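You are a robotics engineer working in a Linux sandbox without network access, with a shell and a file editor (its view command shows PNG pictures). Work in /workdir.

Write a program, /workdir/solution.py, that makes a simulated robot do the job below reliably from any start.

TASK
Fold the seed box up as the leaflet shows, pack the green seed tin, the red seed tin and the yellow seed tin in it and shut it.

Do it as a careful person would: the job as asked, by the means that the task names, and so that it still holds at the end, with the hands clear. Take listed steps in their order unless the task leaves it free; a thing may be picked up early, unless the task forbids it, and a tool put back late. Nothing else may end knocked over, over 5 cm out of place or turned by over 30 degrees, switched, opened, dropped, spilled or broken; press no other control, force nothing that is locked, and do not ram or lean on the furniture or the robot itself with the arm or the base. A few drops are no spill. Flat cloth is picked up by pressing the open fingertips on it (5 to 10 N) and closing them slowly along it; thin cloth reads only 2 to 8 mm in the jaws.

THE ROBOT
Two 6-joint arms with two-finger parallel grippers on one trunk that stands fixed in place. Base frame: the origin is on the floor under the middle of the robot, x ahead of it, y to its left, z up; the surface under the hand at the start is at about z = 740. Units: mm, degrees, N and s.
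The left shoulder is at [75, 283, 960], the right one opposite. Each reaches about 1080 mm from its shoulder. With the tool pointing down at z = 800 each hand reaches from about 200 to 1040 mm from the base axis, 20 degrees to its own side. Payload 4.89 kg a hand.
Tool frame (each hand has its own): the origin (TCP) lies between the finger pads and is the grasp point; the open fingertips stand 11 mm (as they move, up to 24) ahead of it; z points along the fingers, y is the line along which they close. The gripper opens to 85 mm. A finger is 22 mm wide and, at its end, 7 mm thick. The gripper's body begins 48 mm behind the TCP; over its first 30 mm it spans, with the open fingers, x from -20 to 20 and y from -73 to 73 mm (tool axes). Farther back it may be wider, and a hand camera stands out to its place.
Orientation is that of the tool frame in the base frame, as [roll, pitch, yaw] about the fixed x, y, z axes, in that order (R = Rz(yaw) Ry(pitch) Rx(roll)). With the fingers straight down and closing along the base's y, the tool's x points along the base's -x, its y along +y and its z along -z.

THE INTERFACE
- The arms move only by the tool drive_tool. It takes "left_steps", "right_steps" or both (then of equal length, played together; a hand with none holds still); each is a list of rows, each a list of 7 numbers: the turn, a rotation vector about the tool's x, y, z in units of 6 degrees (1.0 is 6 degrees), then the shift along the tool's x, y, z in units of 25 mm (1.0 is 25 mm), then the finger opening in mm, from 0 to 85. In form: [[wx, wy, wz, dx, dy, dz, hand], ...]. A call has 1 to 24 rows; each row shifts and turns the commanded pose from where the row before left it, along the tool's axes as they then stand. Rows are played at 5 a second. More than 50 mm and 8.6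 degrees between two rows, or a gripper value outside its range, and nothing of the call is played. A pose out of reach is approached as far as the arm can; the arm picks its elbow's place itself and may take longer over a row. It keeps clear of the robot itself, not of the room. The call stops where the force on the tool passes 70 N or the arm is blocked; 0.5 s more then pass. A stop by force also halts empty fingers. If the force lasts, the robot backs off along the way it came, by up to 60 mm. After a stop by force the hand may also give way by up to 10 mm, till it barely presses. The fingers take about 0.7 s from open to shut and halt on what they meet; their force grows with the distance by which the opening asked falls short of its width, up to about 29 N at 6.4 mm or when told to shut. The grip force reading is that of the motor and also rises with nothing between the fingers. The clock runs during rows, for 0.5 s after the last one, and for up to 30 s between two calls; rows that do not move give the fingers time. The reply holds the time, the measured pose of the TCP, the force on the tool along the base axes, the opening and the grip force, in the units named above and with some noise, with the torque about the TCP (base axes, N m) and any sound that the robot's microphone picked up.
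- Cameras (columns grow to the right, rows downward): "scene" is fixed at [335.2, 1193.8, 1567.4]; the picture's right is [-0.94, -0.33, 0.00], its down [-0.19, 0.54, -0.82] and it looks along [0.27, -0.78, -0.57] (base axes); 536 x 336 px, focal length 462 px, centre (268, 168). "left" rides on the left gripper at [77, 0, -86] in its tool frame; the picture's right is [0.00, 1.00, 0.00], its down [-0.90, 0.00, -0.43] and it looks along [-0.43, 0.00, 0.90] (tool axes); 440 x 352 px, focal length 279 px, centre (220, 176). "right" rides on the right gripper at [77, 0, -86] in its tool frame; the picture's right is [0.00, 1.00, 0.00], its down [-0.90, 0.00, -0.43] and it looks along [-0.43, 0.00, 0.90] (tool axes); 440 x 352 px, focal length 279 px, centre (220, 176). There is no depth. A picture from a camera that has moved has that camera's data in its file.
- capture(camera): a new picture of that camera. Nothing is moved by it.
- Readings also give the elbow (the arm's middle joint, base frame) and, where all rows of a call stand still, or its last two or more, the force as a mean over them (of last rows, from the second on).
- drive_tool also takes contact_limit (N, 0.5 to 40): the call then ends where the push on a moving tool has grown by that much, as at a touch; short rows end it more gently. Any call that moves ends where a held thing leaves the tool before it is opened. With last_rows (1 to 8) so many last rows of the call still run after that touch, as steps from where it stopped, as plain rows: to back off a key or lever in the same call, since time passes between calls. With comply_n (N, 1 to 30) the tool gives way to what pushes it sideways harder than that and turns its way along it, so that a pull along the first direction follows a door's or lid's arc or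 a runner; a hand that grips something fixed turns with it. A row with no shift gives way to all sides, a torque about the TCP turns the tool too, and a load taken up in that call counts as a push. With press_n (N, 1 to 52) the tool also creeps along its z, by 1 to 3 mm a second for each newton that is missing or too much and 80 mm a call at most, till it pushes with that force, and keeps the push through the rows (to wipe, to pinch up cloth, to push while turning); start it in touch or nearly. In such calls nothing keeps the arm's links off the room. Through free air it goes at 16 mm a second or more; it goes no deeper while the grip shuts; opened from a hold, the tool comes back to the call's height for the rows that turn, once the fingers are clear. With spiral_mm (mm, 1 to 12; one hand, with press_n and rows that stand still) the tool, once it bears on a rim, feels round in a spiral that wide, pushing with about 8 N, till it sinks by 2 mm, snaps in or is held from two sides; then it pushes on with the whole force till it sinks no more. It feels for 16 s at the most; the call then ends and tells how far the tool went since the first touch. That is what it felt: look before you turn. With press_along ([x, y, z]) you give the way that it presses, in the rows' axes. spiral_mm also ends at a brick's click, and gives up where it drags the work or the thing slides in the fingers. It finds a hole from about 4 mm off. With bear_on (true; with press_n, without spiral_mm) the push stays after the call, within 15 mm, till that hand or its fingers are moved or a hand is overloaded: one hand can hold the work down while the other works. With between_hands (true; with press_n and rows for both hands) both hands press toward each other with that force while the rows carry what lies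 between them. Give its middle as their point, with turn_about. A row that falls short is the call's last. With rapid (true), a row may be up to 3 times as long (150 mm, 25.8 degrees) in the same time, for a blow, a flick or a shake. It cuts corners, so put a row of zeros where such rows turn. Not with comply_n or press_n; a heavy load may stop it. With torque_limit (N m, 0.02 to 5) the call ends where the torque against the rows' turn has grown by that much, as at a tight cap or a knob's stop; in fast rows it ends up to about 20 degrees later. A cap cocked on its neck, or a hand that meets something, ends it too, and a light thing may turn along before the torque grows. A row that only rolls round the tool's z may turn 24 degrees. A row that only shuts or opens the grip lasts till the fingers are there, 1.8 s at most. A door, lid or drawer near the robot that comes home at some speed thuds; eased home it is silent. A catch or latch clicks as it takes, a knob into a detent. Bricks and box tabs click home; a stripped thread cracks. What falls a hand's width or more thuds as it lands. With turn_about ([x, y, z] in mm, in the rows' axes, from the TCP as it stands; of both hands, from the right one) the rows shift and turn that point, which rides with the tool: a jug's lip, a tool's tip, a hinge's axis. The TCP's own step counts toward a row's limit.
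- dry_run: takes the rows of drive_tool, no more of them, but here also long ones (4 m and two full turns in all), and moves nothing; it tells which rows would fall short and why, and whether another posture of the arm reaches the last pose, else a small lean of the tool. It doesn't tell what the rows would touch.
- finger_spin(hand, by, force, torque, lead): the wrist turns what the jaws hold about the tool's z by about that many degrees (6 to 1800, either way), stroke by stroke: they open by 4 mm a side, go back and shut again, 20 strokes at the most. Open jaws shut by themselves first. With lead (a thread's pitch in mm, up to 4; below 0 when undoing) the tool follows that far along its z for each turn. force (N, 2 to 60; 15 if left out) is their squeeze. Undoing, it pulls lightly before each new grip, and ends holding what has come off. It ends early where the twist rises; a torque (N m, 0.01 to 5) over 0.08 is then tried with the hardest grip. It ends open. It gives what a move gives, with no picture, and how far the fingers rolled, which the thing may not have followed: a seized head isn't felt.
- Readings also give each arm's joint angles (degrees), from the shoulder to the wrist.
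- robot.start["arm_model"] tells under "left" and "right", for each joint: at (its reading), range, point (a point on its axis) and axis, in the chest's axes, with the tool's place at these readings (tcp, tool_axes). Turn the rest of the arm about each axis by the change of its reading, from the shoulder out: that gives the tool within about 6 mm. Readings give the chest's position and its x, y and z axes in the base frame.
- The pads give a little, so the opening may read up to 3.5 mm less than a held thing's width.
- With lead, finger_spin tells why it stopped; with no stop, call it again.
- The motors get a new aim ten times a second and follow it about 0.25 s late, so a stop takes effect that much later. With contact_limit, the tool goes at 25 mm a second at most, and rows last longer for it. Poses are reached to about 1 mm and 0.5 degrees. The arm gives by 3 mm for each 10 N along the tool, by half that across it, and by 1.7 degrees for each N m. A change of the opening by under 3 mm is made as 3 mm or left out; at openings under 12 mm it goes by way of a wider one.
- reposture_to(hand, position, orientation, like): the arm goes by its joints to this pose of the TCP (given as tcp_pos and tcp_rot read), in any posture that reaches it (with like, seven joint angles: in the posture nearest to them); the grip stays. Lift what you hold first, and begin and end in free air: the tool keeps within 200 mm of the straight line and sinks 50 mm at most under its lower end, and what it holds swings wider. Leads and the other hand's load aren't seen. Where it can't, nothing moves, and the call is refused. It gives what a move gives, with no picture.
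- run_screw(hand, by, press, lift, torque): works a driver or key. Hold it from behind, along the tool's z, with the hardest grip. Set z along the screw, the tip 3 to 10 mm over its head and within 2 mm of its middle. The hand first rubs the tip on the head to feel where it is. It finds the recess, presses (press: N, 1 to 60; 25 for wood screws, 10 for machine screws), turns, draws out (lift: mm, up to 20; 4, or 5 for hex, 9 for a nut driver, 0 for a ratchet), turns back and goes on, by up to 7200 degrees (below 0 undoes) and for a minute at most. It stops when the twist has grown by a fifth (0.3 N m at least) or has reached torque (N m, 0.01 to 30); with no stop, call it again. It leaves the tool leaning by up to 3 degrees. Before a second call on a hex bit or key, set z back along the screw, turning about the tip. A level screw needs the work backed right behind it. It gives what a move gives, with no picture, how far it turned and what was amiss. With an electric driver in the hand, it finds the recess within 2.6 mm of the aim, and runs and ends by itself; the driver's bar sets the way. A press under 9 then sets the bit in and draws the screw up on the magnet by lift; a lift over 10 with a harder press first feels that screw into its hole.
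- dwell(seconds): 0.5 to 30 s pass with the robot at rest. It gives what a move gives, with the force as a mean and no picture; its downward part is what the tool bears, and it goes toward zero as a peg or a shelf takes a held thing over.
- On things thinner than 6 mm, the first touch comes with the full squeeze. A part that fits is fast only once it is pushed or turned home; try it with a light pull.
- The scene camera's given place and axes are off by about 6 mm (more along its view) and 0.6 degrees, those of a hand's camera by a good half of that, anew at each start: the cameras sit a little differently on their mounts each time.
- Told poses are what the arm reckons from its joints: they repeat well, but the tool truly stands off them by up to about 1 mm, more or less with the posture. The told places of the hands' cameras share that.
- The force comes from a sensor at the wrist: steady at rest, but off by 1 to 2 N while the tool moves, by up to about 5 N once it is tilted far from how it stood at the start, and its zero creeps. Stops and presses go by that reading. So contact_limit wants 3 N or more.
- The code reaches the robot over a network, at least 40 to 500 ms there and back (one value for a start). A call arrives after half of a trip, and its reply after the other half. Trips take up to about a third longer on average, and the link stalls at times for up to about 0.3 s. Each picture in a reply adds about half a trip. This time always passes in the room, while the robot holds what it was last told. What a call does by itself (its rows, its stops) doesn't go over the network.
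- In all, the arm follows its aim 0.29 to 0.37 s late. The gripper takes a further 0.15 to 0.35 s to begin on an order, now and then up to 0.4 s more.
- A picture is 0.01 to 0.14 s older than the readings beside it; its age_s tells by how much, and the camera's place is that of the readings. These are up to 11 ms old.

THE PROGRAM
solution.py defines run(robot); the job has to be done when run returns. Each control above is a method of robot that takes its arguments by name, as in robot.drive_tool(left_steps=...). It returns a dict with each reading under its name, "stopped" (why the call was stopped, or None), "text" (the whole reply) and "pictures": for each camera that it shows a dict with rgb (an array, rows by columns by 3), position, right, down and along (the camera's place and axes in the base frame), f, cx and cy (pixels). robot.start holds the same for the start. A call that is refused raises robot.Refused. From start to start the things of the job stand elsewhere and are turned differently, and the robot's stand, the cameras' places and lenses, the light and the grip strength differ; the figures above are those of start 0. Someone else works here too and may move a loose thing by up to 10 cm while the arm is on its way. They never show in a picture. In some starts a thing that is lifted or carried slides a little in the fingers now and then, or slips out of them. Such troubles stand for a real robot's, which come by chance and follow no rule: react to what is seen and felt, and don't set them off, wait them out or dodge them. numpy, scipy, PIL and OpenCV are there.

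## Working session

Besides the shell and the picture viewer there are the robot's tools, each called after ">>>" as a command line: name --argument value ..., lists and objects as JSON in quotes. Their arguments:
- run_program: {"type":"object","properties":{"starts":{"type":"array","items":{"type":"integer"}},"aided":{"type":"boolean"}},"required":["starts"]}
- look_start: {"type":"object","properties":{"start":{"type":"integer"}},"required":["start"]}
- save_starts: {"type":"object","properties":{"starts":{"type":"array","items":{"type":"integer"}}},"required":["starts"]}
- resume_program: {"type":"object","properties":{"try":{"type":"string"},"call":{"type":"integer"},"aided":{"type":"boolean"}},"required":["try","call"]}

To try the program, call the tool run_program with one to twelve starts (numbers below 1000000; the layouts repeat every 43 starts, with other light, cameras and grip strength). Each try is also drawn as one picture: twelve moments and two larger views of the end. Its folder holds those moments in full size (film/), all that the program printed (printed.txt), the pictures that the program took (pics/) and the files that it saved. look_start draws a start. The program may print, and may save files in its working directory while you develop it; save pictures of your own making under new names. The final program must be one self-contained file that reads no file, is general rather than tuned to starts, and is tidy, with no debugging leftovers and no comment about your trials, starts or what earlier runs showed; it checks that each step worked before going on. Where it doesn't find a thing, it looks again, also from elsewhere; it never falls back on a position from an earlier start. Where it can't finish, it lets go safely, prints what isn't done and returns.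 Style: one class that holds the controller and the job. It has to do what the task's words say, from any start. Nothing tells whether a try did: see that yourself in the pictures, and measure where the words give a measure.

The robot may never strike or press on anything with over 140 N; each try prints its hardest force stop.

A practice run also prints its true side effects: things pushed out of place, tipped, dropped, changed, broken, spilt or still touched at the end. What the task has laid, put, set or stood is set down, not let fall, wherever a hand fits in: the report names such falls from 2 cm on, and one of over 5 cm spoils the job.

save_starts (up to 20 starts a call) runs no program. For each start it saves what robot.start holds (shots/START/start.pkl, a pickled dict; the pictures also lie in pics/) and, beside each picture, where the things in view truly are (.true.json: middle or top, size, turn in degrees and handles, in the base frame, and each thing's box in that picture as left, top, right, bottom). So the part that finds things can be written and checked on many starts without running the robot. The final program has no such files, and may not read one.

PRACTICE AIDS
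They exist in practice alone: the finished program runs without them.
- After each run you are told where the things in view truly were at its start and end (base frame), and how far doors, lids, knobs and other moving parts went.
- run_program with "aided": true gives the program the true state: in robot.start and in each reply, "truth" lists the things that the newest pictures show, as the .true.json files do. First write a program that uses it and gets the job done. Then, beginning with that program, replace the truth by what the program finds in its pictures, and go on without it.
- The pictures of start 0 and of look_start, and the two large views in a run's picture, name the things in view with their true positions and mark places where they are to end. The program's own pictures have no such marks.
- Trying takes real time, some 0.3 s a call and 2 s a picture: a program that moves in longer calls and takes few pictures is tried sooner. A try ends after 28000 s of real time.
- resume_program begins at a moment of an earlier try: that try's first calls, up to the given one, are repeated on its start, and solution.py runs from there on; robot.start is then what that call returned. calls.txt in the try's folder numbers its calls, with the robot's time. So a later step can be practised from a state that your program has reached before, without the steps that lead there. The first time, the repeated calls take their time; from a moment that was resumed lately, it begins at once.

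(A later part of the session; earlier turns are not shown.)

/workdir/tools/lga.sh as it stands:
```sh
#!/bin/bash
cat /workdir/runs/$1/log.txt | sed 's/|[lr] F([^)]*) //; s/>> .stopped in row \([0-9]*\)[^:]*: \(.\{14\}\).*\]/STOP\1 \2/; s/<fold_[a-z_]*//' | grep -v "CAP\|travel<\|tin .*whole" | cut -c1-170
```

```bash
cd /workdir && tools/lga.sh 053_start47 | sed -n '/## .* raise_front/,$p' | head -170 | cut -c1-160
```

```text
## 148 raise_front_wall real 579s
150 314 catch_edge<raise_front_wall |r2 (-0.4,-218,-1.1) w0.0 
151 316 press<catch_edge press=6 |r6 (-0.1,-209,-1.2) w0.0 e(-0.3,9.3,-0.2) F(-1.7,-5.7,0.2) 
152 318 press<catch_edge press=15 |r6 (0.5,-208,-1.1) w0.0 F(0.2,-15.2,0.5)  BOX(708.4,152.1,1.0)
153 323 press<raise_front_wall press=15 |r24 (-0.6,-171,48.8) w0.0 e(-0.7,6.0,-0.4) IW=-2 WT=8
154 326 raise_front_wall |r7 (-0.3,-227,31.7) w0.0 
156 329 catch_edge<raise_front_wall |r2 (-0.3,-219,-0.7) w0.0 
157 331 press<catch_edge press=6 |r6 (-0.3,-207,-1.1) w0.0 e(-0.4,10.8,-0.1) 
158 333 press<catch_edge press=15 |r6 (0.2,-207,-0.7) w0.0 F(-2.1,-14.6,1.0)  BOX(708.7,153.3,1.0)
159 338 press<raise_front_wall press=15 |r24 (0.5,-174,49.8) w0.0 e(0.4,2.2,0.6) F(-0.2,-4.1,1.0) FW=7 IW=14 WT=48
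160 341 raise_front_wall |r7 (0.2,-227,31.9) w0.0 FW=0 IW=1 WT=21
161 346 raise_front_wall |r24 (0.2,-158,64.4) w0.0 FW=28 IW=7 WT=39
162 350 raise_front_wall |r15 (0.3,-87.4,84.5) w0.0 FW=76 LFE=88 RFE=88 WT=41
163 353 raise_front_wall |r12 (0.7,-218,44.6) w0.0 FW=36 IW=1 LFE=86 RFE=84 WT=22
      fit (708,155,1.0) m66 s0.74 err(-0.3,1.2,0.0) FW=37 WT=1 IW=22 NS=93 NFE=85 NBE=101 FS=89 FFE=85 FBE=104
   == raise_front_wall() -> True
## 165 roll_inner_wall real 678s
167 365 roll_inner_wall |r20 (1.1,-91.5,53.2) w21.1 e(1.1,-1.6,1.4) F(2.7,-6.2,1.2) FW=90 LFE=90 RFE=90 WT=33
168 369 roll_inner_wall |r16 (1.3,-89.3,38.8) w25.9 e(1.2,0.9,12.4) F(-3.5,-1.3,26.9) FW=88 IW=7 LS=90 RS=90 WT=98
169 374 roll_inner_wall |r20 (2.0,-76.7,14.9) w40.6 e(1.9,0.8,7.1) F(-0.9,-0.2,14.3) FW=90 IW=59
170 377 roll_inner_wall |r7 (1.9,-84.9,22.7) w19.5 e(1.6,4.6,15.5) STOP7 the held ['sto IW=63 WT=96
171 378 roll_inner_wall |r1 (1.9,-85.0,22.6) w19.5 e(1.6,4.5,15.4) F(-1.3,7.9,28.8) 
172 381 roll_inner_wall |r7 (0.4,-88.8,10.8) w14.7 e(0.3,5.7,3.8) F(0.2,14.1,8.6) IW=100 WT=72 BOX(708.5,151.4,1.0)
173 382 roll_inner_wall |r3 (0.6,-88.8,10.7) w14.1 e(0.5,-0.5,3.7) F(-3.8,-3.5,8.9) 
174 384 roll_inner_wall |r6 (0.6,-85.9,95.0) w40.3 
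      likeliest 1 [90, 82, 98, 89.5, 89.5, 90, 90]
      fit (705,151,0.9) m68 s0.91 err(-3.1,-0.6,-0.1) NBE=101 FBE=101
   == roll_inner_wall() -> True
## 176 seat_tabs real 738s
178 389 land<seat_tabs conta=6 |r2 (-0.2,-87.7,62.0) w0.0 
179 391 press<bear_down press=28 |r6 (-1.1,-88.1,53.7) w0.0 e(-1.1,-0.5,-5.3) F(0.3,3.0,27.7) 
180 393 release<seat_tabs |r5 (0.5,-87.9,68.5) w0.0 
   == seat_tabs() -> True
## 180 fold_back_wall real 753s
## 180 raise_back_wall real 753s
181 395 release<travel |l5 (3.4,38.8,19.8) w0.0 FW=51 IW=60 LFE=88 RFE=88 WT=56
184 404 land<pin conta=6 |r7 (30.1,30.2,8.1) w0.0 
185 406 press<bear_down press=30 |r6 (29.3,29.7,2.8) w0.0 e(-0.6,-0.5,-3.6) F(3.9,4.2,30.3) 
      fit (706,151,0.5) m99 s0.97 err(-2.7,-0.2,-0.5) NBE=101 FBE=101
189 414 raise_back_wall conta=6 |l6 (-131,215,-26.8) w0.0 e(-2.7,0.7,0.5) STOP6 the force ['st 
190 418 raise_back_wall |l18 (-125,86.9,119) w0.0 BW=88 L=8 LLW=4 BOX(709.1,151.4,0.5)
191 421 raise_back_wall |l10 (-162,213,24.0) w0.0 BW=28 L=-1 LLW=2
      likeliest 1 [30]
      fit (706,150,0.2) m97 s0.98 err(-2.7,-1.3,-0.5) BW=27 NBE=101 FBE=101
   == raise_back_wall() -> True
## 193 fold_lid_flaps real 808s
## 193 lay_lid_down real 808s
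195 432 lay_lid_down |l9 (-0.1,182,8.4) w0.0 BW=5 L=-2
196 435 press<bear_down press=15 |l15 (-0.7,182,1.1) w0.0 e(-0.5,0.4,-5.2) F(-0.2,-1.6,15.0) BW=0 L=-0
197 437 release<travel |l4 (0.3,181,15.6) w0.0 BW=2
      fit (706,150,0.5) m98 s0.97 err(-2.5,-1.2,-0.1) BW=3 NBE=101 FBE=101
   == lay_lid_down() -> True
## 199 fold_wing_near real 832s
201 443 release<travel |r5 (29.3,32.2,16.7) w0.0 
203 448 land<pin conta=6 |r7 (0.4,185,8.1) w0.0 
204 450 press<bear_down press=42 |r6 (-0.2,184,2.4) w0.0 e(-0.2,-1.4,-4.0) F(5.3,5.0,38.6)  tilt3
      fit (707,150,1.6) m70 s0.79 err(-1.4,-1.8,1.0) NBE=101 FBE=101
      fit (709,150,2.0) m75 s0.84 err(0.4,-1.8,1.4) NBE=101 FBE=101
207 454 catch_edge<swing |l2 (-152,236,1.7) w0.0  tilt3
208 456 press<catch_edge press=6 |l6 (-142,235,0.9) w0.0 e(10.1,0.4,0.2)  tilt3
209 458 press<catch_edge press=20 |l6 (-139,236,0.5) w0.0 e(3.4,0.8,-0.2) F(-21.1,1.9,1.7)  tilt3
210 461 press<swing press=20 |l13 (-128,236,27.7) w0.0 e(-4.4,0.1,0.9) F(-15.2,0.8,4.3) LLW=40 tilt3
211 464 swing |l12 (-67.5,236,15.2) w0.0 e(-0.2,0.9,2.2) F(0.1,-1.9,4.5) LLW=155 tilt3
212 465 swing |l1 (-67.1,236,13.6) w0.0 e(-0.6,0.6,2.7) F(0.3,-0.6,4.4) LLW=158 tilt3
213 466 swing |l1 (-66.9,236,12.9) w0.0 e(-0.4,0.5,2.6) F(-0.3,-1.9,3.4) LLW=160 tilt3
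214 468 press<bear_down press=9 |l5 (-66.6,236,7.9) w0.0 F(1.3,-0.8,3.5) LLW=169 tilt3
215 470 release<back_off |l3 (-66.5,235,23.5) w0.0 e(-1.7,0.2,-1.7) LLW=145 BOX(708.5,150.7,0.2) tilt3
216 471 back_off |l5 (-122,236,33.7) w0.0 LLW=94 tilt3
      fit (708,148,0.5) m119 s0.79 err(-0.4,-2.2,0.3) NW=93 NBE=101 FBE=101
   == fold_wing('near',) -> True
## 218 fold_wing_far real 899s
220 478 catch_edge<swing |l2 (153,236,0.3) w0.0  tilt3
221 480 press<catch_edge press=6 |l6 (147,236,1.2) w0.0 e(-5.4,0.3,0.5) F(4.6,-2.4,-0.1)  tilt3
222 482 press<catch_edge press=20 |l6 (145,236,2.5) w0.0 e(-1.4,1.1,1.8) F(17.8,-0.9,-0.2) RLW=3 BOX(708.1,150.2,0.7) tilt3
223 486 press<swing press=20 |l13 (131,237,30.6) w0.0 e(0.6,1.5,3.9) F(13.8,0.4,5.8) RLW=45 tilt3
224 489 swing |l12 (72.5,237,15.2) w0.0 e(-0.4,1.7,2.3) F(1.5,-0.6,3.7) RLW=156 tilt3
225 490 swing |l1 (72.1,237,12.8) w0.0 e(-0.2,1.6,2.0) F(0.1,0.0,4.4) RLW=160 tilt3
226 491 swing |l1 (72.2,237,12.5) w0.0 e(-0.2,1.5,1.4) F(-0.3,-0.1,4.3)  tilt3
227 492 press<bear_down press=9 |l5 (70.7,237,6.6) w0.0 e(-1.3,1.5,-2.6) F(0.1,-1.6,3.7) RLW=172 tilt3
228 494 release<back_off |l3 (72.9,236,21.9) w0.0 e(-0.8,0.7,-1.7) RLW=146 tilt3
229 496 back_off |l5 (128,235,33.2) w0.0 RLW=95 tilt3
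      likeliest 2 [105]
      fit (707,148,1.1) m79 s0.84 err(-0.3,-1.8,0.2) NW=93 NBE=101 FW=101 FBE=101
   == fold_wing('far',) -> True
## 231 fold_flap real 951s
233 504 catch_edge<swing |l2 (0.4,377,-0.6) w0.0  tilt3
234 506 press<catch_edge press=6 |l6 (-0.3,371,-0.8) w0.0 e(-0.2,-6.4,0.2) F(-1.2,7.3,-0.3)  tilt3
235 508 press<catch_edge press=20 |l6 (0.2,370,-0.3) w0.0 F(-0.3,20.4,0.2)  tilt3
236 512 press<swing press=20 |l13 (0.3,358,29.3) w0.0 e(0.2,2.8,3.6) F(-2.7,13.8,8.0) LF=45 BOX(707.8,149.1,0.7) tilt3
237 514 swing |l7 (0.4,326,34.5) w0.0 LF=93 tilt3
238 515 swing |l1 (0.4,326,34.5) w0.0  tilt3
239 516 swing |l1 (0.4,325,34.4) w0.0 LF=95 tilt3
240 518 back_off |l5 (0.4,371,13.9) w0.0 LF=50 tilt3
      fit (708,148,1.1) m77 s0.84 err(-0.0,-1.5,0.4) F=47 NW=93 NBE=101 FW=101 FBE=101
   == fold_flap() -> True
## 242 lift_lid real 998s
244 525 release<travel |r6 (0.0,187,11.7) w0.0 e(-1.4,-1.2,-8.6) 
246 531 land<pin conta=6 |r7 (29.8,31.2,7.2) w0.0 FW=50
247 533 press<bear_down press=30 |r6 (28.9,30.7,2.7) w0.0 e(-1.1,0.5,-3.7) F(3.4,3.9,29.6) 
      fit (707,147,0.6) m155 s0.97 err(-1.7,-2.2,0.0) F=48 NW=93 NBE=101 FW=97 FBE=101
250 539 lift_lid |l3 (-91.0,234,12.4) w2.9 LLW=90
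251 543 lift_lid |l15 (-90.7,81.7,145) w3.2 F(0.8,2.8,-15.4) BW=91 L=-0 BOX(707.9,148.7,1.3)
252 547 lift_lid |r F(-3.8,-1.1,32.2) 
253 549 lift_lid |l7 (-89.9,189,106) w2.9 e(1.6,-1.6,1.1) F(3.7,-10.5,-12.4) BW=48 L=-6 BOX(708.7,149.8,0.6)
254 551 lift_lid |l3 (-90.1,189,108) w40.0 BW=36 L=-2
255 552 lift_lid |l2 (-90.9,188,187) w40.0 
      fit (707,147,0.2) m149 s0.99 err(-1.2,-2.2,-0.4) BW=33 F=50 NW=93 NBE=101 FW=96 FBE=101
   == lift_lid() -> True
## 258 pack real 1069s
259 562 release<travel |r5 (30.2,32.3,17.0) w0.0 
      fit (706,148,0.0) m42 s0.53 err(-2.0,-1.1,-0.6) BW=33 F=50 NW=93 NBE=101 FW=96 FBE=101
      fit (707,119,0.7) m87 s0.82 err(-1.5,-30.4,0.1) BW=35 F=50 NW=93 NBE=101 FW=114 FBE=101
## 261 pack_next real 1075s
266 572 take_tin<pack_next conta=6 |r4 (-12.7,-283,11.5) w78.1 
267 574 take_tin<pack_next |r3 (-12.7,-283,5.0) w54.1 
268 578 carry_tin<pack_next |r12 (0.4,48.8,79.5) w54.1 
269 582 set_down<carry_tin conta=6 |r15 (0.6,47.9,8.6) w54.1 e(0.6,-0.1,2.1) STOP15 the for ['stop 
270 584 carry_tin<pack_next |r3 (0.6,47.9,10.6) w62.7 
271 585 carry_tin<pack_next |r3 (0.4,47.9,94.0) w62.7 
      fit (705,118,0.9) m74 s0.84 err(-3.5,-31.5,0.3) BW=35 F=50 NW=93 NBE=101 FW=114 FBE=101
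   == pack_next() -> False
## 273 pack_next real 1105s
278 596 take_tin<pack_next conta=6 |r4 (157,-217,11.3) w78.4 
279 598 take_tin<pack_next |r3 (157,-217,4.7) w54.1 
280 601 carry_tin<pack_next |r10 (38.1,-26.9,79.6) w54.1 
281 603 set_down<carry_tin conta=6 |r15 (38.3,-26.9,61.2) w54.1 e(0.3,-0.0,54.8) STOP6 the forc ['sto IW=64
282 606 carry_tin<pack_next |r10 (157,-217,33.8) w54.1 IW=60
283 608 set_down<carry_tin conta=6 |r7 (158,-217,4.9) w54.1 e(0.3,-0.1,1.7) STOP7 the forc ['sto 
284 610 carry_tin<pack_next |r3 (158,-217,6.9) w62.7 
285 611 carry_tin<pack_next |r3 (156,-217,95.1) w62.7 
      fit (706,118,0.9) m68 s0.79 err(-2.8,-31.3,0.3) BW=34 F=50 NW=93 NBE=101 FW=114 FBE=101
   == pack_next() -> False
## 287 pack_next real 1149s
292 629 land<slide_tin conta=6 |r11 (157,-218,23.9) w0.0 
293 631 press<bear_down press=8 |r6 (156,-218,20.8) w0.0 F(1.4,1.2,7.1) 
294 633 press<slide_tin press=8 |r5 (137,-204,20.5) w0.0 e(1.3,-0.5,3.3) F(0.8,-2.4,8.6) 
295 634 release<travel |r3 (139,-202,34.5) w0.0 
   == pack_next() -> False
## 297 pack_next real 1174s
301 643 take_tin<pack_next conta=6 |r4 (138,-202,11.8) w78.1 
302 646 take_tin<pack_next |r3 (138,-202,5.4) w54.1 
303 648 carry_tin<pack_next |r10 (39.0,-26.6,79.1) w54.1 
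304 650 set_down<carry_tin conta=6 |r15 (38.4,-26.2,61.5) w54.1 e(0.4,0.8,54.6) STOP6 the forc ['sto IW=63 WT=58
305 653 carry_tin<pack_next |r10 (138,-203,34.6) w54.1 IW=60
306 656 set_down<carry_tin conta=6 |r7 (138,-203,5.6) w54.1 e(-0.1,-0.9,3.2) STOP7 the forc ['sto 
307 657 carry_tin<pack_next |r3 (138,-203,7.7) w62.7 
308 659 carry_tin<pack_next |r3 (138,-203,95.1) w62.7 
      fit (705,118,0.7) m66 s0.74 err(-3.0,-31.2,0.1) BW=34 F=50 NW=93 NBE=101 FW=114 FBE=101
   == pack_next() -> False
## 310 pack_next real 1211s
314 675 land<slide_tin conta=6 |r11 (137,-203,24.1) w0.0 
315 677 press<bear_down press=8 |r6 (136,-203,20.2) w0.0 e(-1.0,0.4,-1.8) F(1.8,0.9,6.6) 
316 678 press<slide_tin press=8 |r3 (136,-203,20.2) w0.0 e(-0.4,-0.4,3.6) F(0.9,-2.5,7.0) 
317 680 release<travel |r3 (138,-201,34.9) w0.0 
   == pack_next() -> False
## 319 pack_next real 1232s
323 689 take_tin<pack_next conta=6 |r4 (139,-204,11.8) w78.4 
324 691 take_tin<pack_next |r3 (139,-204,5.1) w54.1 
325 694 carry_tin<pack_next |r10 (38.1,-27.4,78.9) w54.1 
326 696 set_down<carry_tin conta=6 |r15 (38.1,-27.0,61.5) w54.1 e(0.1,0.0,54.4) STOP6 the forc ['sto IW=63
327 698 carry_tin<pack_next |r10 (138,-204,34.4) w54.1 IW=60
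328 701 set_down<carry_tin conta=6 |r7 (138,-204,5.2) w54.1 e(-0.7,-0.5,2.6) F(-0.5,-0.7,4.8) 
329 703 carry_tin<pack_next |r3 (138,-204,7.3) w62.7 e(-0.7,-0.5,2.7) 
330 704 carry_tin<pack_next |r3 (138,-204,92.8) w62.7 
      fit (705,118,0.9) m70 s0.80 err(-3.2,-30.9,0.3) BW=33 F=50 NW=93 NBE=101 FW=114 FBE=101
   == pack_next() -> False
## 332 pack_next real 1270s
336 721 land<slide_tin conta=6 |r11 (136,-205,23.7) w0.0 
337 723 press<bear_down press=8 |r6 (135,-205,20.0) w0.0 e(-0.8,-0.7,-2.0) F(2.3,0.3,6.6) 
338 724 press<slide_tin press=8 |r3 (136,-205,19.9) w0.0 e(-0.4,-1.5,3.7) F(-2.2,-2.0,8.0) 
```

```bash
cd /workdir && for r in runs/053_start* runs/045_start*; do echo "== $r"; tools/lga.sh $(basename $r) | sed -n '/## .* roll_inner/,/## .* fold_back_wall/p' | grep "roll_inner_wall |\|likeliest\|press=28" | cut -c1-150; done
```

```text
== runs/053_start43
147 358 roll_inner_wall |r20 (-0.0,-92.0,53.3) w20.7 e(0.0,-2.1,1.6) F(-4.7,-5.8,1.7) FW=90 LFE=90 RFE=90 WT=29
148 362 roll_inner_wall |r16 (0.8,-89.4,40.6) w24.5 e(0.8,0.7,14.1) F(-2.9,2.2,29.0) FW=89 WT=97
149 367 roll_inner_wall |r20 (-0.2,-76.1,9.0) w34.3 e(-0.2,1.4,1.9) F(0.0,1.0,3.4) IW=54 LS=90
150 370 roll_inner_wall |r7 (-0.1,-88.5,8.5) w9.2 e(-0.0,1.4,1.5) F(-0.9,5.6,1.9) IW=109 WT=71
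151 371 roll_inner_wall |r3 (-0.1,-88.6,8.5) w9.2 e(-0.1,-0.1,1.5) F(-1.2,3.6,3.2) 
152 373 roll_inner_wall |r6 (0.5,-86.0,95.4) w40.5 IW=102 WT=78
157 381 press<bear_down press=28 |r6 (-0.6,-88.4,52.2) w0.0 e(-0.5,-1.0,-6.8) F(0.4,2.4,27.9) >> None ['heard: click, click'] IW=92 WT=87
== runs/053_start44
129 304 roll_inner_wall |r20 (-0.1,-92.5,53.5) w21.2 e(-0.1,-2.5,1.8) F(-2.8,-9.5,5.7) FW=90 IW=4 LFE=90 RFE=91 WT=30
130 308 roll_inner_wall |r16 (-0.1,-89.1,39.4) w24.8 e(-0.0,1.1,13.0) F(-1.7,0.5,28.9) LS=90 RS=90 WT=99
131 313 roll_inner_wall |r20 (1.1,-78.0,10.2) w34.0 e(1.0,-0.4,3.2) F(-0.4,-4.0,8.1) IW=50
132 316 roll_inner_wall |r7 (0.3,-90.4,8.6) w9.2 e(0.3,-0.3,1.6) F(3.0,-3.4,4.9) IW=109 WT=71
133 317 roll_inner_wall |r3 (0.3,-90.3,8.6) w9.2 e(0.3,-1.6,1.6) F(-0.3,-6.8,5.0) 
134 319 roll_inner_wall |r6 (-0.4,-86.0,94.9) w40.5 IW=101 WT=78
139 326 press<bear_down press=28 |r6 (-1.8,-88.0,52.2) w0.0 e(-1.7,-0.5,-6.8) F(-1.2,2.1,28.0) >> None ['heard: click, click'] IW=90 WT=90
== runs/053_start45
158 347 roll_inner_wall |r20 (0.7,-91.6,53.9) w21.6 e(0.6,-1.6,2.2) F(-2.7,-5.7,5.5) FW=90 IW=3 LFE=90 RFE=91 RS=86 WT=28
159 351 roll_inner_wall |r16 (1.1,-88.6,40.4) w24.8 e(1.0,1.6,13.9) F(-3.9,1.1,31.3) LS=90 RS=90 WT=97
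160 356 roll_inner_wall |r20 (0.5,-76.0,8.6) w35.6 F(0.0,2.2,5.0) IW=49
161 358 roll_inner_wall |r7 (0.2,-88.8,8.6) w9.2 e(0.1,1.3,1.6) F(-1.8,0.3,4.6) IW=109 WT=71
162 360 roll_inner_wall |r3 (0.2,-88.7,8.6) w9.2 e(0.1,-0.1,1.6) F(-3.2,-2.8,5.1) 
163 362 roll_inner_wall |r6 (0.4,-85.6,95.2) w40.0 IW=101 WT=78
168 370 press<bear_down press=28 |r6 (-1.6,-87.6,52.2) w0.0 e(-1.5,-0.0,-6.8) F(1.1,3.3,27.0) >> None ['heard: click, click'] IW=91 WT=88
== runs/053_start46
155 356 roll_inner_wall |r20 (0.6,-91.0,53.9) w20.7 e(0.5,-1.1,2.2) F(0.8,-10.5,3.8) FW=90 IW=3 LFE=90 RFE=90 WT=29
156 360 roll_inner_wall |r16 (0.8,-89.2,39.5) w26.0 e(0.9,1.0,13.0) F(-1.9,-4.4,27.1) FW=88 IW=5 LS=90 RS=90 WT=98
157 364 roll_inner_wall |r20 (0.1,-76.2,8.5) w33.6 e(0.1,1.2,1.5) F(-0.6,1.4,3.7) FW=90 IW=52
158 367 roll_inner_wall |r7 (-0.7,-88.5,8.2) w10.9 F(-1.6,0.9,3.5) IW=108 WT=70
159 369 roll_inner_wall |r3 (-0.6,-89.2,8.1) w9.2 F(-3.3,-4.2,3.3) 
160 371 roll_inner_wall |r6 (-0.2,-85.6,95.2) w40.3 IW=101 WT=78
165 378 press<bear_down press=28 |r6 (-0.6,-88.1,52.8) w0.0 e(-0.5,-0.8,-6.2) F(-0.3,2.8,27.1) >> None ['heard: click, click'] IW=94 WT=86
== runs/053_start47
167 365 roll_inner_wall |r20 (1.1,-91.5,53.2) w21.1 e(1.1,-1.6,1.4) F(2.7,-6.2,1.2) FW=90 LFE=90 RFE=90 WT=33
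168 369 roll_inner_wall |r16 (1.3,-89.3,38.8) w25.9 e(1.2,0.9,12.4) F(-3.5,-1.3,26.9) FW=88 IW=7 LS=90 RS=90 WT=98
169 374 roll_inner_wall |r20 (2.0,-76.7,14.9) w40.6 e(1.9,0.8,7.1) F(-0.9,-0.2,14.3) FW=90 IW=59
170 377 roll_inner_wall |r7 (1.9,-84.9,22.7) w19.5 e(1.6,4.6,15.5) STOP7 the held ['sto IW=63 WT=96
171 378 roll_inner_wall |r1 (1.9,-85.0,22.6) w19.5 e(1.6,4.5,15.4) F(-1.3,7.9,28.8) 
172 381 roll_inner_wall |r7 (0.4,-88.8,10.8) w14.7 e(0.3,5.7,3.8) F(0.2,14.1,8.6) IW=100 WT=72 BOX(708.5,151.4,1.0)
173 382 roll_inner_wall |r3 (0.6,-88.8,10.7) w14.1 e(0.5,-0.5,3.7) F(-3.8,-3.5,8.9) 
174 384 roll_inner_wall |r6 (0.6,-85.9,95.0) w40.3 
      likeliest 1 [90, 82, 98, 89.5, 89.5, 90, 90]
179 391 press<bear_down press=28 |r6 (-1.1,-88.1,53.7) w0.0 e(-1.1,-0.5,-5.3) F(0.3,3.0,27.7) 
== runs/053_start48
156 346 roll_inner_wall |r20 (0.5,-91.7,52.6) w20.7 e(0.5,-1.8,0.9) F(-0.2,-5.6,3.5) FW=90 LFE=90 RFE=90 WT=36
157 350 roll_inner_wall |r16 (0.6,-88.7,39.7) w25.5 e(0.6,1.5,13.3) F(-1.7,1.6,27.9) IW=7 RS=90 WT=98
158 355 roll_inner_wall |r20 (0.4,-76.5,8.1) w35.3 IW=51
159 358 roll_inner_wall |r7 (0.3,-89.9,8.5) w9.2 e(0.3,0.2,1.5) F(-1.5,-2.4,3.3) IW=109 WT=71
160 360 roll_inner_wall |r3 (0.3,-89.7,8.5) w9.2 e(0.3,-1.1,1.5) F(0.0,-5.1,3.1) 
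161 362 roll_inner_wall |r6 (0.6,-85.1,95.2) w40.3 IW=101 WT=78
166 369 press<bear_down press=28 |r6 (-1.5,-88.2,52.5) w0.0 e(-1.4,-0.8,-6.5) F(0.6,1.6,26.9) >> None ['heard: click, click'] IW=90 WT=89
== runs/053_start49
151 353 roll_inner_wall |r20 (0.6,-91.7,53.4) w21.2 e(0.5,-1.8,1.7) F(-1.4,-8.2,5.5) FW=90 IW=3 LFE=90 RFE=90 WT=29
152 357 roll_inner_wall |r16 (0.8,-89.0,39.1) w26.5 e(0.7,1.3,12.6) F(-2.5,-0.3,29.5) LS=90 RS=90 WT=98
153 362 roll_inner_wall |r20 (0.4,-77.0,8.6) w33.2 e(0.4,0.5,1.6) F(-0.1,0.2,3.8) IW=52
154 365 roll_inner_wall |r7 (0.0,-89.1,8.6) w9.2 e(-0.0,0.9,1.6) F(-1.0,0.4,4.8) IW=109 WT=71
155 366 roll_inner_wall |r3 (0.1,-89.1,8.6) w9.2 e(-0.0,-0.5,1.6) F(-1.7,-3.3,5.7) 
156 368 roll_inner_wall |r6 (0.5,-85.4,94.7) w40.3 IW=101 WT=78
161 376 press<bear_down press=28 |r6 (-0.7,-88.9,52.4) w0.0 e(-0.5,-1.4,-6.6) F(-0.3,2.1,28.1) >> None ['heard: click, click'] IW=92 WT=87
== runs/053_start50
151 358 roll_inner_wall |r20 (-0.1,-91.0,54.5) w22.0 e(-0.1,-1.1,2.7) F(-3.2,-9.2,2.1) FW=90 IW=4 LFE=90 RFE=90 WT=28
152 362 roll_inner_wall |r16 (0.4,-88.3,39.6) w25.2 e(0.5,2.0,13.2) F(-3.8,-1.9,25.3) RS=90 WT=98
153 367 roll_inner_wall |r20 (-0.3,-76.7,9.7) w33.7 e(-0.3,0.9,2.7) F(-0.4,-2.1,5.5) IW=50 LS=90
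154 370 roll_inner_wall |r7 (-0.1,-88.9,9.0) w9.2 e(-0.2,1.1,2.0) F(-3.2,-2.0,6.3) IW=109 WT=72
155 371 roll_inner_wall |r3 (-0.1,-89.0,8.9) w9.2 e(-0.1,-0.4,1.9) F(-2.7,-4.2,5.2) 
156 374 roll_inner_wall |r6 (-0.3,-84.8,95.0) w40.3 IW=101 WT=78
161 382 press<bear_down press=28 |r6 (-1.5,-87.7,52.2) w0.0 e(-1.4,-0.3,-6.8) F(0.8,1.8,28.2) >> None ['heard: click, click'] IW=91 WT=88
== runs/045_start53
177 400 roll_inner_wall |r20 (0.3,-91.4,53.8) w21.2 e(0.2,-1.5,2.1) F(-1.2,-6.9,6.2) FW=91 IW=3 LFE=90 RFE=91 RS=86 WT=31
178 404 roll_inner_wall |r16 (0.5,-89.0,39.9) w24.5 e(0.5,1.1,13.4) F(-1.8,3.0,32.2) FW=89 IW=6 LS=90 RS=90 WT=98
179 408 roll_inner_wall |r20 (0.4,-77.4,9.8) w34.0 e(0.2,0.1,2.8) F(1.5,-2.7,5.5) FW=90 IW=50
180 410 roll_inner_wall |r7 (0.0,-90.0,8.9) w9.2 e(-0.1,0.1,1.9) F(-0.1,-1.9,5.2) IW=109 WT=71
181 412 roll_inner_wall |r3 (0.0,-89.8,8.8) w9.2 e(-0.1,-1.1,1.8) F(-2.6,-7.6,7.0) 
182 414 roll_inner_wall |r6 (0.0,-85.5,94.8) w40.5 IW=101 WT=78
187 422 press<bear_down press=28 |r6 (-1.3,-88.4,52.6) w0.0 e(-1.3,-1.0,-6.4) F(-0.1,0.6,27.1) >> None ['heard: click, click'] IW=91 WT=88
== runs/045_start56
175 367 roll_inner_wall |r20 (0.8,-91.3,52.9) w21.6 F(1.3,-7.4,4.7) FW=90 LFE=91 RFE=91 WT=33
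176 371 roll_inner_wall |r16 (0.7,-89.4,39.9) w24.8 e(0.6,0.8,13.5) F(-0.9,-1.9,32.0) FW=88 IW=6 LS=90 RS=90 WT=98
177 376 roll_inner_wall |r20 (0.1,-76.6,8.4) w33.5 F(1.0,-1.1,5.8) FW=90 IW=52
178 378 roll_inner_wall |r7 (0.2,-88.9,8.4) w9.2 F(-1.0,2.0,4.5) IW=109 RFE=90 WT=71
179 380 roll_inner_wall |r3 (0.2,-88.8,8.4) w9.2 F(-1.6,-1.6,4.8) 
180 382 roll_inner_wall |r6 (0.2,-85.6,94.9) w40.4 IW=100 WT=78
185 388 press<bear_down press=28 |r6 (-1.0,-87.7,52.6) w0.0 e(-0.8,-0.2,-6.4) F(1.4,2.8,27.5) >> None ['heard: click, click'] IW=92 WT=87
== runs/045_start58
126 298 roll_inner_wall |r20 (0.7,-91.7,54.2) w22.1 e(0.7,-1.8,2.3) F(-1.2,-9.5,7.3) FW=91 IW=4 LFE=90 RFE=91 WT=30
127 302 roll_inner_wall |r16 (0.9,-88.9,39.8) w24.0 e(1.0,1.2,13.3) F(-3.8,-1.4,31.0) FW=89 IW=7 LS=90 RS=90 WT=98
128 306 roll_inner_wall |r20 (0.3,-77.1,10.2) w35.3 e(0.3,0.4,3.0) F(0.2,-1.6,5.3) IW=49
129 308 roll_inner_wall |r7 (0.4,-90.3,8.9) w9.1 e(0.5,-0.3,1.9) F(1.4,-2.2,4.8) IW=109 RFE=90 WT=71
130 310 roll_inner_wall |r3 (0.4,-90.2,8.9) w9.1 e(0.5,-1.6,1.9) F(-2.0,-8.3,7.0) 
131 312 roll_inner_wall |r6 (0.8,-85.6,95.4) w40.1 IW=101 WT=78
136 319 press<bear_down press=28 |r6 (-1.0,-88.2,52.5) w0.0 e(-0.9,-0.8,-6.5) F(1.1,1.3,26.9) >> None ['heard: click, click'] IW=91 WT=88
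== runs/045_start60
159 358 roll_inner_wall |r20 (0.1,-92.0,53.5) w21.4 e(0.0,-2.1,1.8) F(-0.7,-8.9,0.2) FW=91 IW=3 LFE=92 RFE=92 WT=29
160 362 roll_inner_wall |r16 (0.4,-89.3,39.2) w26.1 e(0.4,1.0,12.8) F(-0.4,-1.5,24.7) FW=89 IW=6 LS=90 RS=91 WT=98
161 366 roll_inner_wall |r20 (0.3,-76.9,8.9) w33.9 e(0.2,0.6,1.9) F(0.0,-0.4,3.8) FW=90 IW=51 LFE=90
162 369 roll_inner_wall |r7 (0.2,-89.6,8.6) w9.4 e(0.1,0.5,1.6) F(-1.3,-0.5,5.8) IW=109 RFE=90 WT=71
163 371 roll_inner_wall |r3 (0.2,-89.6,8.5) w9.4 e(0.1,-0.9,1.5) F(0.4,-3.8,5.0) 
164 373 roll_inner_wall |r6 (-0.2,-85.7,95.0) w40.6 IW=101 WT=78
169 380 press<bear_down press=28 |r6 (0.0,-88.4,52.2) w0.0 e(0.1,-0.9,-6.8) F(1.0,0.9,26.7) >> None ['heard: click, click'] IW=90 WT=89
== runs/045_start61
171 386 roll_inner_wall |r20 (0.4,-91.8,53.5) w20.8 e(0.4,-1.9,1.8) F(-1.3,-6.4,0.4) FW=91 IW=3 LFE=91 RFE=92 WT=29
172 390 roll_inner_wall |r16 (1.1,-88.7,39.6) w24.4 e(1.1,1.4,13.1) F(-5.3,0.9,26.1) FW=89 IW=5 LS=90 RS=90 WT=98
173 395 roll_inner_wall |r20 (1.2,-76.6,9.7) w34.4 e(1.1,0.9,2.6) F(-0.2,-0.4,4.9) FW=90 IW=50 RFE=90
174 398 roll_inner_wall |r7 (0.4,-89.4,9.0) w9.2 e(0.3,0.6,2.0) F(1.4,-0.1,3.5) IW=109 WT=71
175 400 roll_inner_wall |r3 (0.4,-89.5,8.9) w9.2 e(0.4,-0.9,1.9) F(-0.8,-4.2,4.8) 
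176 402 roll_inner_wall |r6 (0.4,-85.4,95.2) w40.0 IW=101 WT=78
181 409 press<bear_down press=28 |r6 (-1.3,-87.9,52.4) w0.0 e(-1.2,-0.3,-6.6) F(-0.1,0.6,26.9) >> None ['heard: click, click'] IW=90 WT=89
== runs/045_start62
144 310 roll_inner_wall |r20 (0.8,-91.0,53.7) w21.2 e(0.7,-1.0,2.1) F(-4.2,-1.0,1.0) FW=91 LFE=90 RFE=92 WT=30
145 314 roll_inner_wall |r16 (1.8,-89.3,39.0) w26.9 e(1.7,1.0,12.6) F(-2.8,6.5,25.0) IW=4 LS=90 RFE=90 RS=90 WT=97
146 319 roll_inner_wall |r20 (0.3,-75.6,8.8) w34.3 e(0.2,1.7,1.7) F(0.5,1.3,4.6) IW=50
147 322 roll_inner_wall |r7 (-0.0,-88.5,8.3) w11.6 e(-0.1,1.5,1.3) F(-1.0,2.7,4.2) IW=108 WT=70
148 323 roll_inner_wall |r3 (0.1,-89.3,8.2) w9.2 F(-3.4,-5.9,6.2) IW=110
149 325 roll_inner_wall |r6 (0.7,-85.2,95.4) w40.5 IW=101 WT=78
154 332 press<bear_down press=28 |r6 (-1.4,-88.4,52.3) w0.0 e(-1.4,-0.8,-6.7) F(-0.8,1.5,26.9) >> None ['heard: click, click'] IW=92 WT=88
```

```bash
cd /workdir && tools/lga.sh 053_start50 | sed -n '/## .* shut_lid/,$p' | cut -c1-200; echo; tools/lga.sh 053_start48 | sed -n '/## .* shut_lid/,$p' | cut -c1-200
```

```text
## 288 shut_lid real 1140s
290 663 land<lower_lid conta=6 |r3 (0.3,-82.4,60.9) w0.0 
291 665 press<bear_down press=20 |r6 (-1.1,-82.9,54.3) w0.0 e(-1.0,-0.3,-5.5) F(-1.5,-0.2,21.7) 
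293 669 lower_lid<shut_lid |l7 (-0.2,219,38.1) w0.0 BW=40 L=0
294 674 lower_lid<shut_lid |l19 (-0.5,56.4,114) w0.0 F(2.2,3.0,3.1) BW=91 L=29 BOX(656.0,190.3,0.1)
295 676 lower_lid<shut_lid |l6 (-0.5,79.7,82.4) w79.9 e(-0.5,1.7,-0.7) F(1.6,1.3,3.7) 
296 678 lower_lid<shut_lid |l5 (-0.2,65.0,68.2) w79.9 e(-0.2,1.8,-0.6) L=56
297 680 release<lower_lid |r4 (-0.5,-82.3,68.4) w0.0 F(-2.2,-3.8,-2.4) LF=41
298 681 lower_lid<shut_lid |r3 (-0.2,-156,96.6) w0.0 
299 683 lower_lid<shut_lid |l4 (0.7,60.0,55.9) w79.6 e(0.6,1.7,-1.4) L=71
300 686 tuck_flap<shut_lid |r10 (0.6,-92.9,89.2) w0.0 BW=89 L=74 LF=54
301 688 tuck_flap<shut_lid |r6 (0.8,-75.6,83.7) w0.0 F(-1.8,-9.0,-0.2) BW=86 L=77 LBE=90 LF=91 RBE=91 BOX(656.7,193.4,0.3)
302 690 tuck_flap<shut_lid |l8 (0.4,61.2,53.4) w79.9 e(0.4,4.6,3.6) |r8 (0.7,-78.4,73.8) w0.0 e(0.6,0.8,13.9) F(-1.3,-4.1,0.0) STOP4 the held  ['st L=80 LF=89
303 692 tuck_flap<shut_lid |l5 (0.6,59.8,54.1) w82.1 e(0.6,2.8,3.6) F(0.3,9.6,6.7) |r5 (1.2,-81.4,63.3) w0.0 e(1.1,-2.3,3.3) F(-1.7,-9.5,5.8) 
304 695 tuck_flap<shut_lid |l6 (1.0,58.1,53.8) w82.8 e(1.0,1.7,9.2) F(-3.8,6.5,20.5) |r6 (-0.2,-83.6,60.0) w0.0 BW=88 L=78 LF=91
305 696 tuck_flap<shut_lid |r2 (-0.3,-121,76.5) w0.0 
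306 698 tuck_flap<shut_lid |l4 (1.8,58.3,53.1) w86.0 e(1.7,1.5,13.4) F(-3.9,4.0,30.7) BW=86 L=80 LF=89
308 702 shut_lid<shut conta=12 |r10 (2.7,-67.7,89.7) w0.0 e(2.7,-10.6,35.5) F(-2.2,-9.4,1.5) STOP3 the forc ['sto IW=89 WT=90 BOX(660.4,199.1,0.4)
309 704 shut_lid<shut |l6 (2.9,96.9,142) w85.1 e(2.8,10.2,12.2)  BOX(660.4,200.9,0.3)
      likeliest 1 [87, 82, 90]
      fit (658,201,0.3) m124 s0.77 err(-2.0,-1.2,-0.0) BW=82 L=84 F=58 NW=92 NBE=101 FW=96 FBE=98
   == shut_lid() -> False
## 313 shut_lid real 1240s
316 718 land<lower_lid conta=6 |r3 (-0.4,-82.9,61.7) w0.0 F(-2.6,-3.1,0.1)  BOX(660.2,203.3,0.4)
317 720 press<bear_down press=20 |r6 (-0.8,-83.8,54.4) w0.0 e(-0.6,-1.3,-5.4) F(-1.0,-0.5,19.7) 
319 725 lower_lid<shut_lid |l7 (0.6,219,38.5) w0.0 
320 729 lower_lid<shut_lid |l19 (-0.2,56.5,115) w0.0 
321 731 lower_lid<shut_lid |l6 (0.1,78.5,82.7) w79.2 
322 734 lower_lid<shut_lid |l5 (0.1,64.0,68.3) w79.6 F(2.2,3.5,2.2) 
323 736 release<lower_lid |r4 (0.1,-82.8,69.3) w0.0 F(-2.6,-4.7,-0.5) L=76 BOX(660.4,203.1,0.8)
324 737 lower_lid<shut_lid |r3 (-0.0,-155,96.0) w0.0 BW=84 L=65 LF=52 BOX(660.2,200.4,0.6)
325 739 lower_lid<shut_lid |l4 (0.0,58.5,56.3) w79.2 BW=86 L=76
326 742 tuck_flap<shut_lid |r10 (-0.2,-91.5,88.8) w0.0 
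327 744 tuck_flap<shut_lid |r6 (0.7,-76.2,83.6) w0.0 e(0.6,-1.8,0.4) F(-1.9,-10.3,1.2) LF=92 BOX(660.9,204.1,0.6)
328 746 tuck_flap<shut_lid |l8 (0.4,61.0,54.5) w79.6 e(0.4,4.5,4.8) F(0.6,3.2,0.4) |r8 (1.1,-79.5,76.2) w0.0 e(1.0,-0.3,16.3) F(-2.3,-6.2,0.3) STOP4 the held  ['st L=80 L
329 748 tuck_flap<shut_lid |l6 (0.4,60.0,54.3) w82.1 e(0.4,2.9,3.8) F(-1.7,9.6,8.9) |r6 (1.7,-81.5,66.6) w0.0 e(1.6,-2.5,6.6) F(-1.5,-12.7,11.7) 
330 750 tuck_flap<shut_lid |l6 (0.7,59.1,54.5) w84.8 e(0.7,2.3,9.2) F(-3.0,8.2,21.0) |r6 (0.7,-84.1,62.7) w0.0 e(0.7,-0.6,2.7) F(-0.1,-5.8,3.7) 
331 751 tuck_flap<shut_lid |r2 (-0.2,-120,76.0) w0.0 STOP2 the held  ['st BW=90 L=85 LF=50 BOX(661.0,201.5,0.6)
332 752 tuck_flap<shut_lid |r1 (0.3,-120,76.8) w0.0 
333 754 tuck_flap<shut_lid |l4 (-0.0,55.7,40.5) w80.5 e(-0.0,-0.4,2.9) F(-0.6,0.2,7.8) L=86 LF=37
335 758 shut_lid<shut conta=12 |r9 (0.1,-55.5,58.2) w0.0 e(0.1,0.9,3.5) F(-3.8,-0.5,7.5) L=89 LF=9
336 761 shut_lid<shut |l6 (-0.3,87.3,130) w85.1 LF=4
      likeliest 3 [62, 40, 52]
      fit (659,200,0.6) m157 s0.99 err(-2.0,-1.6,-0.2) BW=50 L=47 F=52 NW=92 NBE=101 FW=96 FBE=98
   == shut_lid() -> False
## 340 shut_lid real 1344s
343 774 land<lower_lid conta=6 |r3 (-0.1,-82.2,62.0) w0.0 
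344 776 press<bear_down press=20 |r6 (-1.0,-83.2,54.0) w0.0 e(-0.8,-0.7,-5.8) F(-1.5,0.4,20.4) 
346 781 lower_lid<shut_lid |l7 (0.7,218,39.2) w0.0 BW=50
347 786 lower_lid<shut_lid |l19 (2.9,63.2,120) w0.0 e(2.6,8.1,5.1) F(1.7,19.1,12.4) BW=63 L=60 LBE=94 BOX(661.6,196.0,0.4)
348 788 lower_lid<shut_lid |l6 (1.8,82.1,88.5) w81.5 e(1.7,3.7,4.9) F(-0.3,8.3,15.6) BW=65 LBE=100 LLW=87 RBE=102 RLW=93
349 790 lower_lid<shut_lid |l5 (2.9,78.2,88.7) w81.2 e(2.7,17.2,17.1) F(0.1,4.0,3.7) STOP4 the held  ['st BW=66 L=58 LBE=106 RBE=108
350 792 lower_lid<shut_lid |l6 (2.1,67.6,76.8) w83.2 e(2.0,3.6,6.9) F(4.3,4.1,8.7) BW=77 L=56 LBE=118 LLW=86
351 793 release<lower_lid |r4 (0.2,-82.2,66.8) w0.0 e(-0.2,0.3,-2.3) F(-2.1,-3.1,-2.3) BW=84 L=63 LBE=96 LF=19 LLW=87 RBE=98
352 795 lower_lid<shut_lid |r3 (0.2,-155,97.6) w0.0 LBE=94 RBE=96
353 798 lower_lid<shut_lid |l4 (0.9,57.7,57.9) w79.2 BW=86 L=75 LBE=91 RBE=92
354 800 tuck_flap<shut_lid |r10 (0.4,-94.7,85.4) w0.0 e(0.4,-2.1,-3.0) F(-0.9,-9.2,-4.2) L=71 LBE=89 LF=68 RBE=89 BOX(662.1,200.2,0.6)
355 802 tuck_flap<shut_lid |r6 (0.4,-76.1,79.1) w0.0 e(0.4,-1.7,-4.0) F(-1.7,-8.2,-5.4) LF=100
356 805 tuck_flap<shut_lid |l8 (0.8,58.2,53.3) w81.5 e(0.7,1.3,3.0) F(0.2,5.4,7.5) |r8 (0.5,-80.9,57.8) w0.0 e(0.4,-1.6,-2.0) F(-2.6,-4.9,-2.4) L=80
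357 807 tuck_flap<shut_lid |l6 (0.8,57.0,46.8) w81.2 e(0.7,0.5,2.9) F(0.8,4.1,7.2) |r6 (0.2,-84.1,58.7) w0.0 F(-1.7,-3.1,-1.3) L=85 LF=91
358 808 tuck_flap<shut_lid |r2 (-0.1,-120,75.4) w0.0 STOP2 the held  ['st L=87 BOX(662.0,198.4,0.6)
359 809 tuck_flap<shut_lid |r1 (0.2,-121,76.5) w0.0 
360 811 tuck_flap<shut_lid |l4 (0.4,55.8,38.5) w79.6 L=91 LF=88
362 815 shut_lid<shut conta=12 |r9 (0.4,-55.5,54.9) w0.0 
363 818 shut_lid<shut |l6 (-0.8,87.8,130) w85.1 
      fit (660,196,0.7) m210 s1.00 err(-1.8,-1.6,0.0) BW=84 L=94 F=88 NW=92 NBE=101 FW=96 FBE=98
   == shut_lid() -> True

## 291 shut_lid real 1145s
293 629 land<lower_lid conta=6 |r3 (0.7,-82.6,61.4) w0.0 
294 631 press<bear_down press=20 |r6 (0.1,-83.3,54.8) w0.0 e(0.2,-0.7,-4.9) F(4.1,3.7,19.6) 
296 635 lower_lid<shut_lid |l7 (-0.0,218,39.6) w0.0 BW=40 L=0
297 639 lower_lid<shut_lid |l19 (0.9,55.6,116) w0.0 BW=91 L=29 BOX(756.4,84.8,0.8)
298 641 lower_lid<shut_lid |l6 (0.5,77.7,84.8) w79.5 e(0.5,-0.1,1.7) 
299 643 lower_lid<shut_lid |l5 (0.8,63.4,70.6) w79.5 e(0.8,0.3,1.8) L=55
300 644 release<lower_lid |r4 (0.9,-82.5,70.4) w0.0 LF=45
301 646 lower_lid<shut_lid |r3 (0.6,-156,96.8) w0.0 
302 647 lower_lid<shut_lid |l4 (1.0,57.9,58.6) w79.5 L=69 BOX(756.1,82.8,0.6)
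303 650 tuck_flap<shut_lid |r10 (-0.7,-92.0,88.7) w0.0 BW=88 L=73 LF=62 BOX(756.0,84.9,0.7)
304 652 tuck_flap<shut_lid |r6 (0.1,-76.4,83.3) w0.0 e(0.1,-2.1,0.1) F(1.4,-6.8,0.4) BW=86 LBE=92 LF=100 RBE=92 BOX(757.0,85.3,0.7)
305 654 tuck_flap<shut_lid |l8 (1.0,60.5,54.5) w80.1 e(1.0,3.8,4.7) |r8 (0.4,-80.3,69.0) w0.0 e(0.5,-1.2,9.1) F(0.5,-3.3,0.3) STOP6 the held  ['st L=80 LBE=89 LF=91 RBE=8
306 656 tuck_flap<shut_lid |l4 (0.8,59.2,52.7) w80.9 e(0.7,2.2,2.7) F(0.2,6.5,4.7) |r4 (0.5,-80.1,60.3) w0.0 F(1.6,-5.0,0.7) L=82 LF=98
307 658 tuck_flap<shut_lid |l6 (0.8,57.5,48.6) w80.9 e(0.7,1.0,4.8) F(-2.0,5.8,9.7) |r6 (-0.1,-83.2,58.7) w0.0 BW=88 LF=93
308 660 tuck_flap<shut_lid |r2 (-0.1,-120,76.8) w0.0 STOP2 the held  ['st L=87 LF=91 BOX(757.1,82.8,0.6)
309 660 tuck_flap<shut_lid |r1 (-0.4,-121,76.7) w0.0 
310 662 tuck_flap<shut_lid |l4 (0.5,54.9,39.0) w78.7 e(0.4,-1.1,2.1) F(-0.7,-0.1,3.1) L=91 LF=88
312 666 shut_lid<shut conta=12 |r9 (-0.1,-56.2,54.3) w0.0 L=93
313 668 shut_lid<shut |l6 (0.1,86.6,131) w85.1 LF=87
      fit (753,81.5,0.7) m139 s0.98 err(-3.5,-1.4,0.1) BW=84 L=93 F=88 NW=93 NBE=103 FW=96 FBE=100
   == shut_lid() -> True
```

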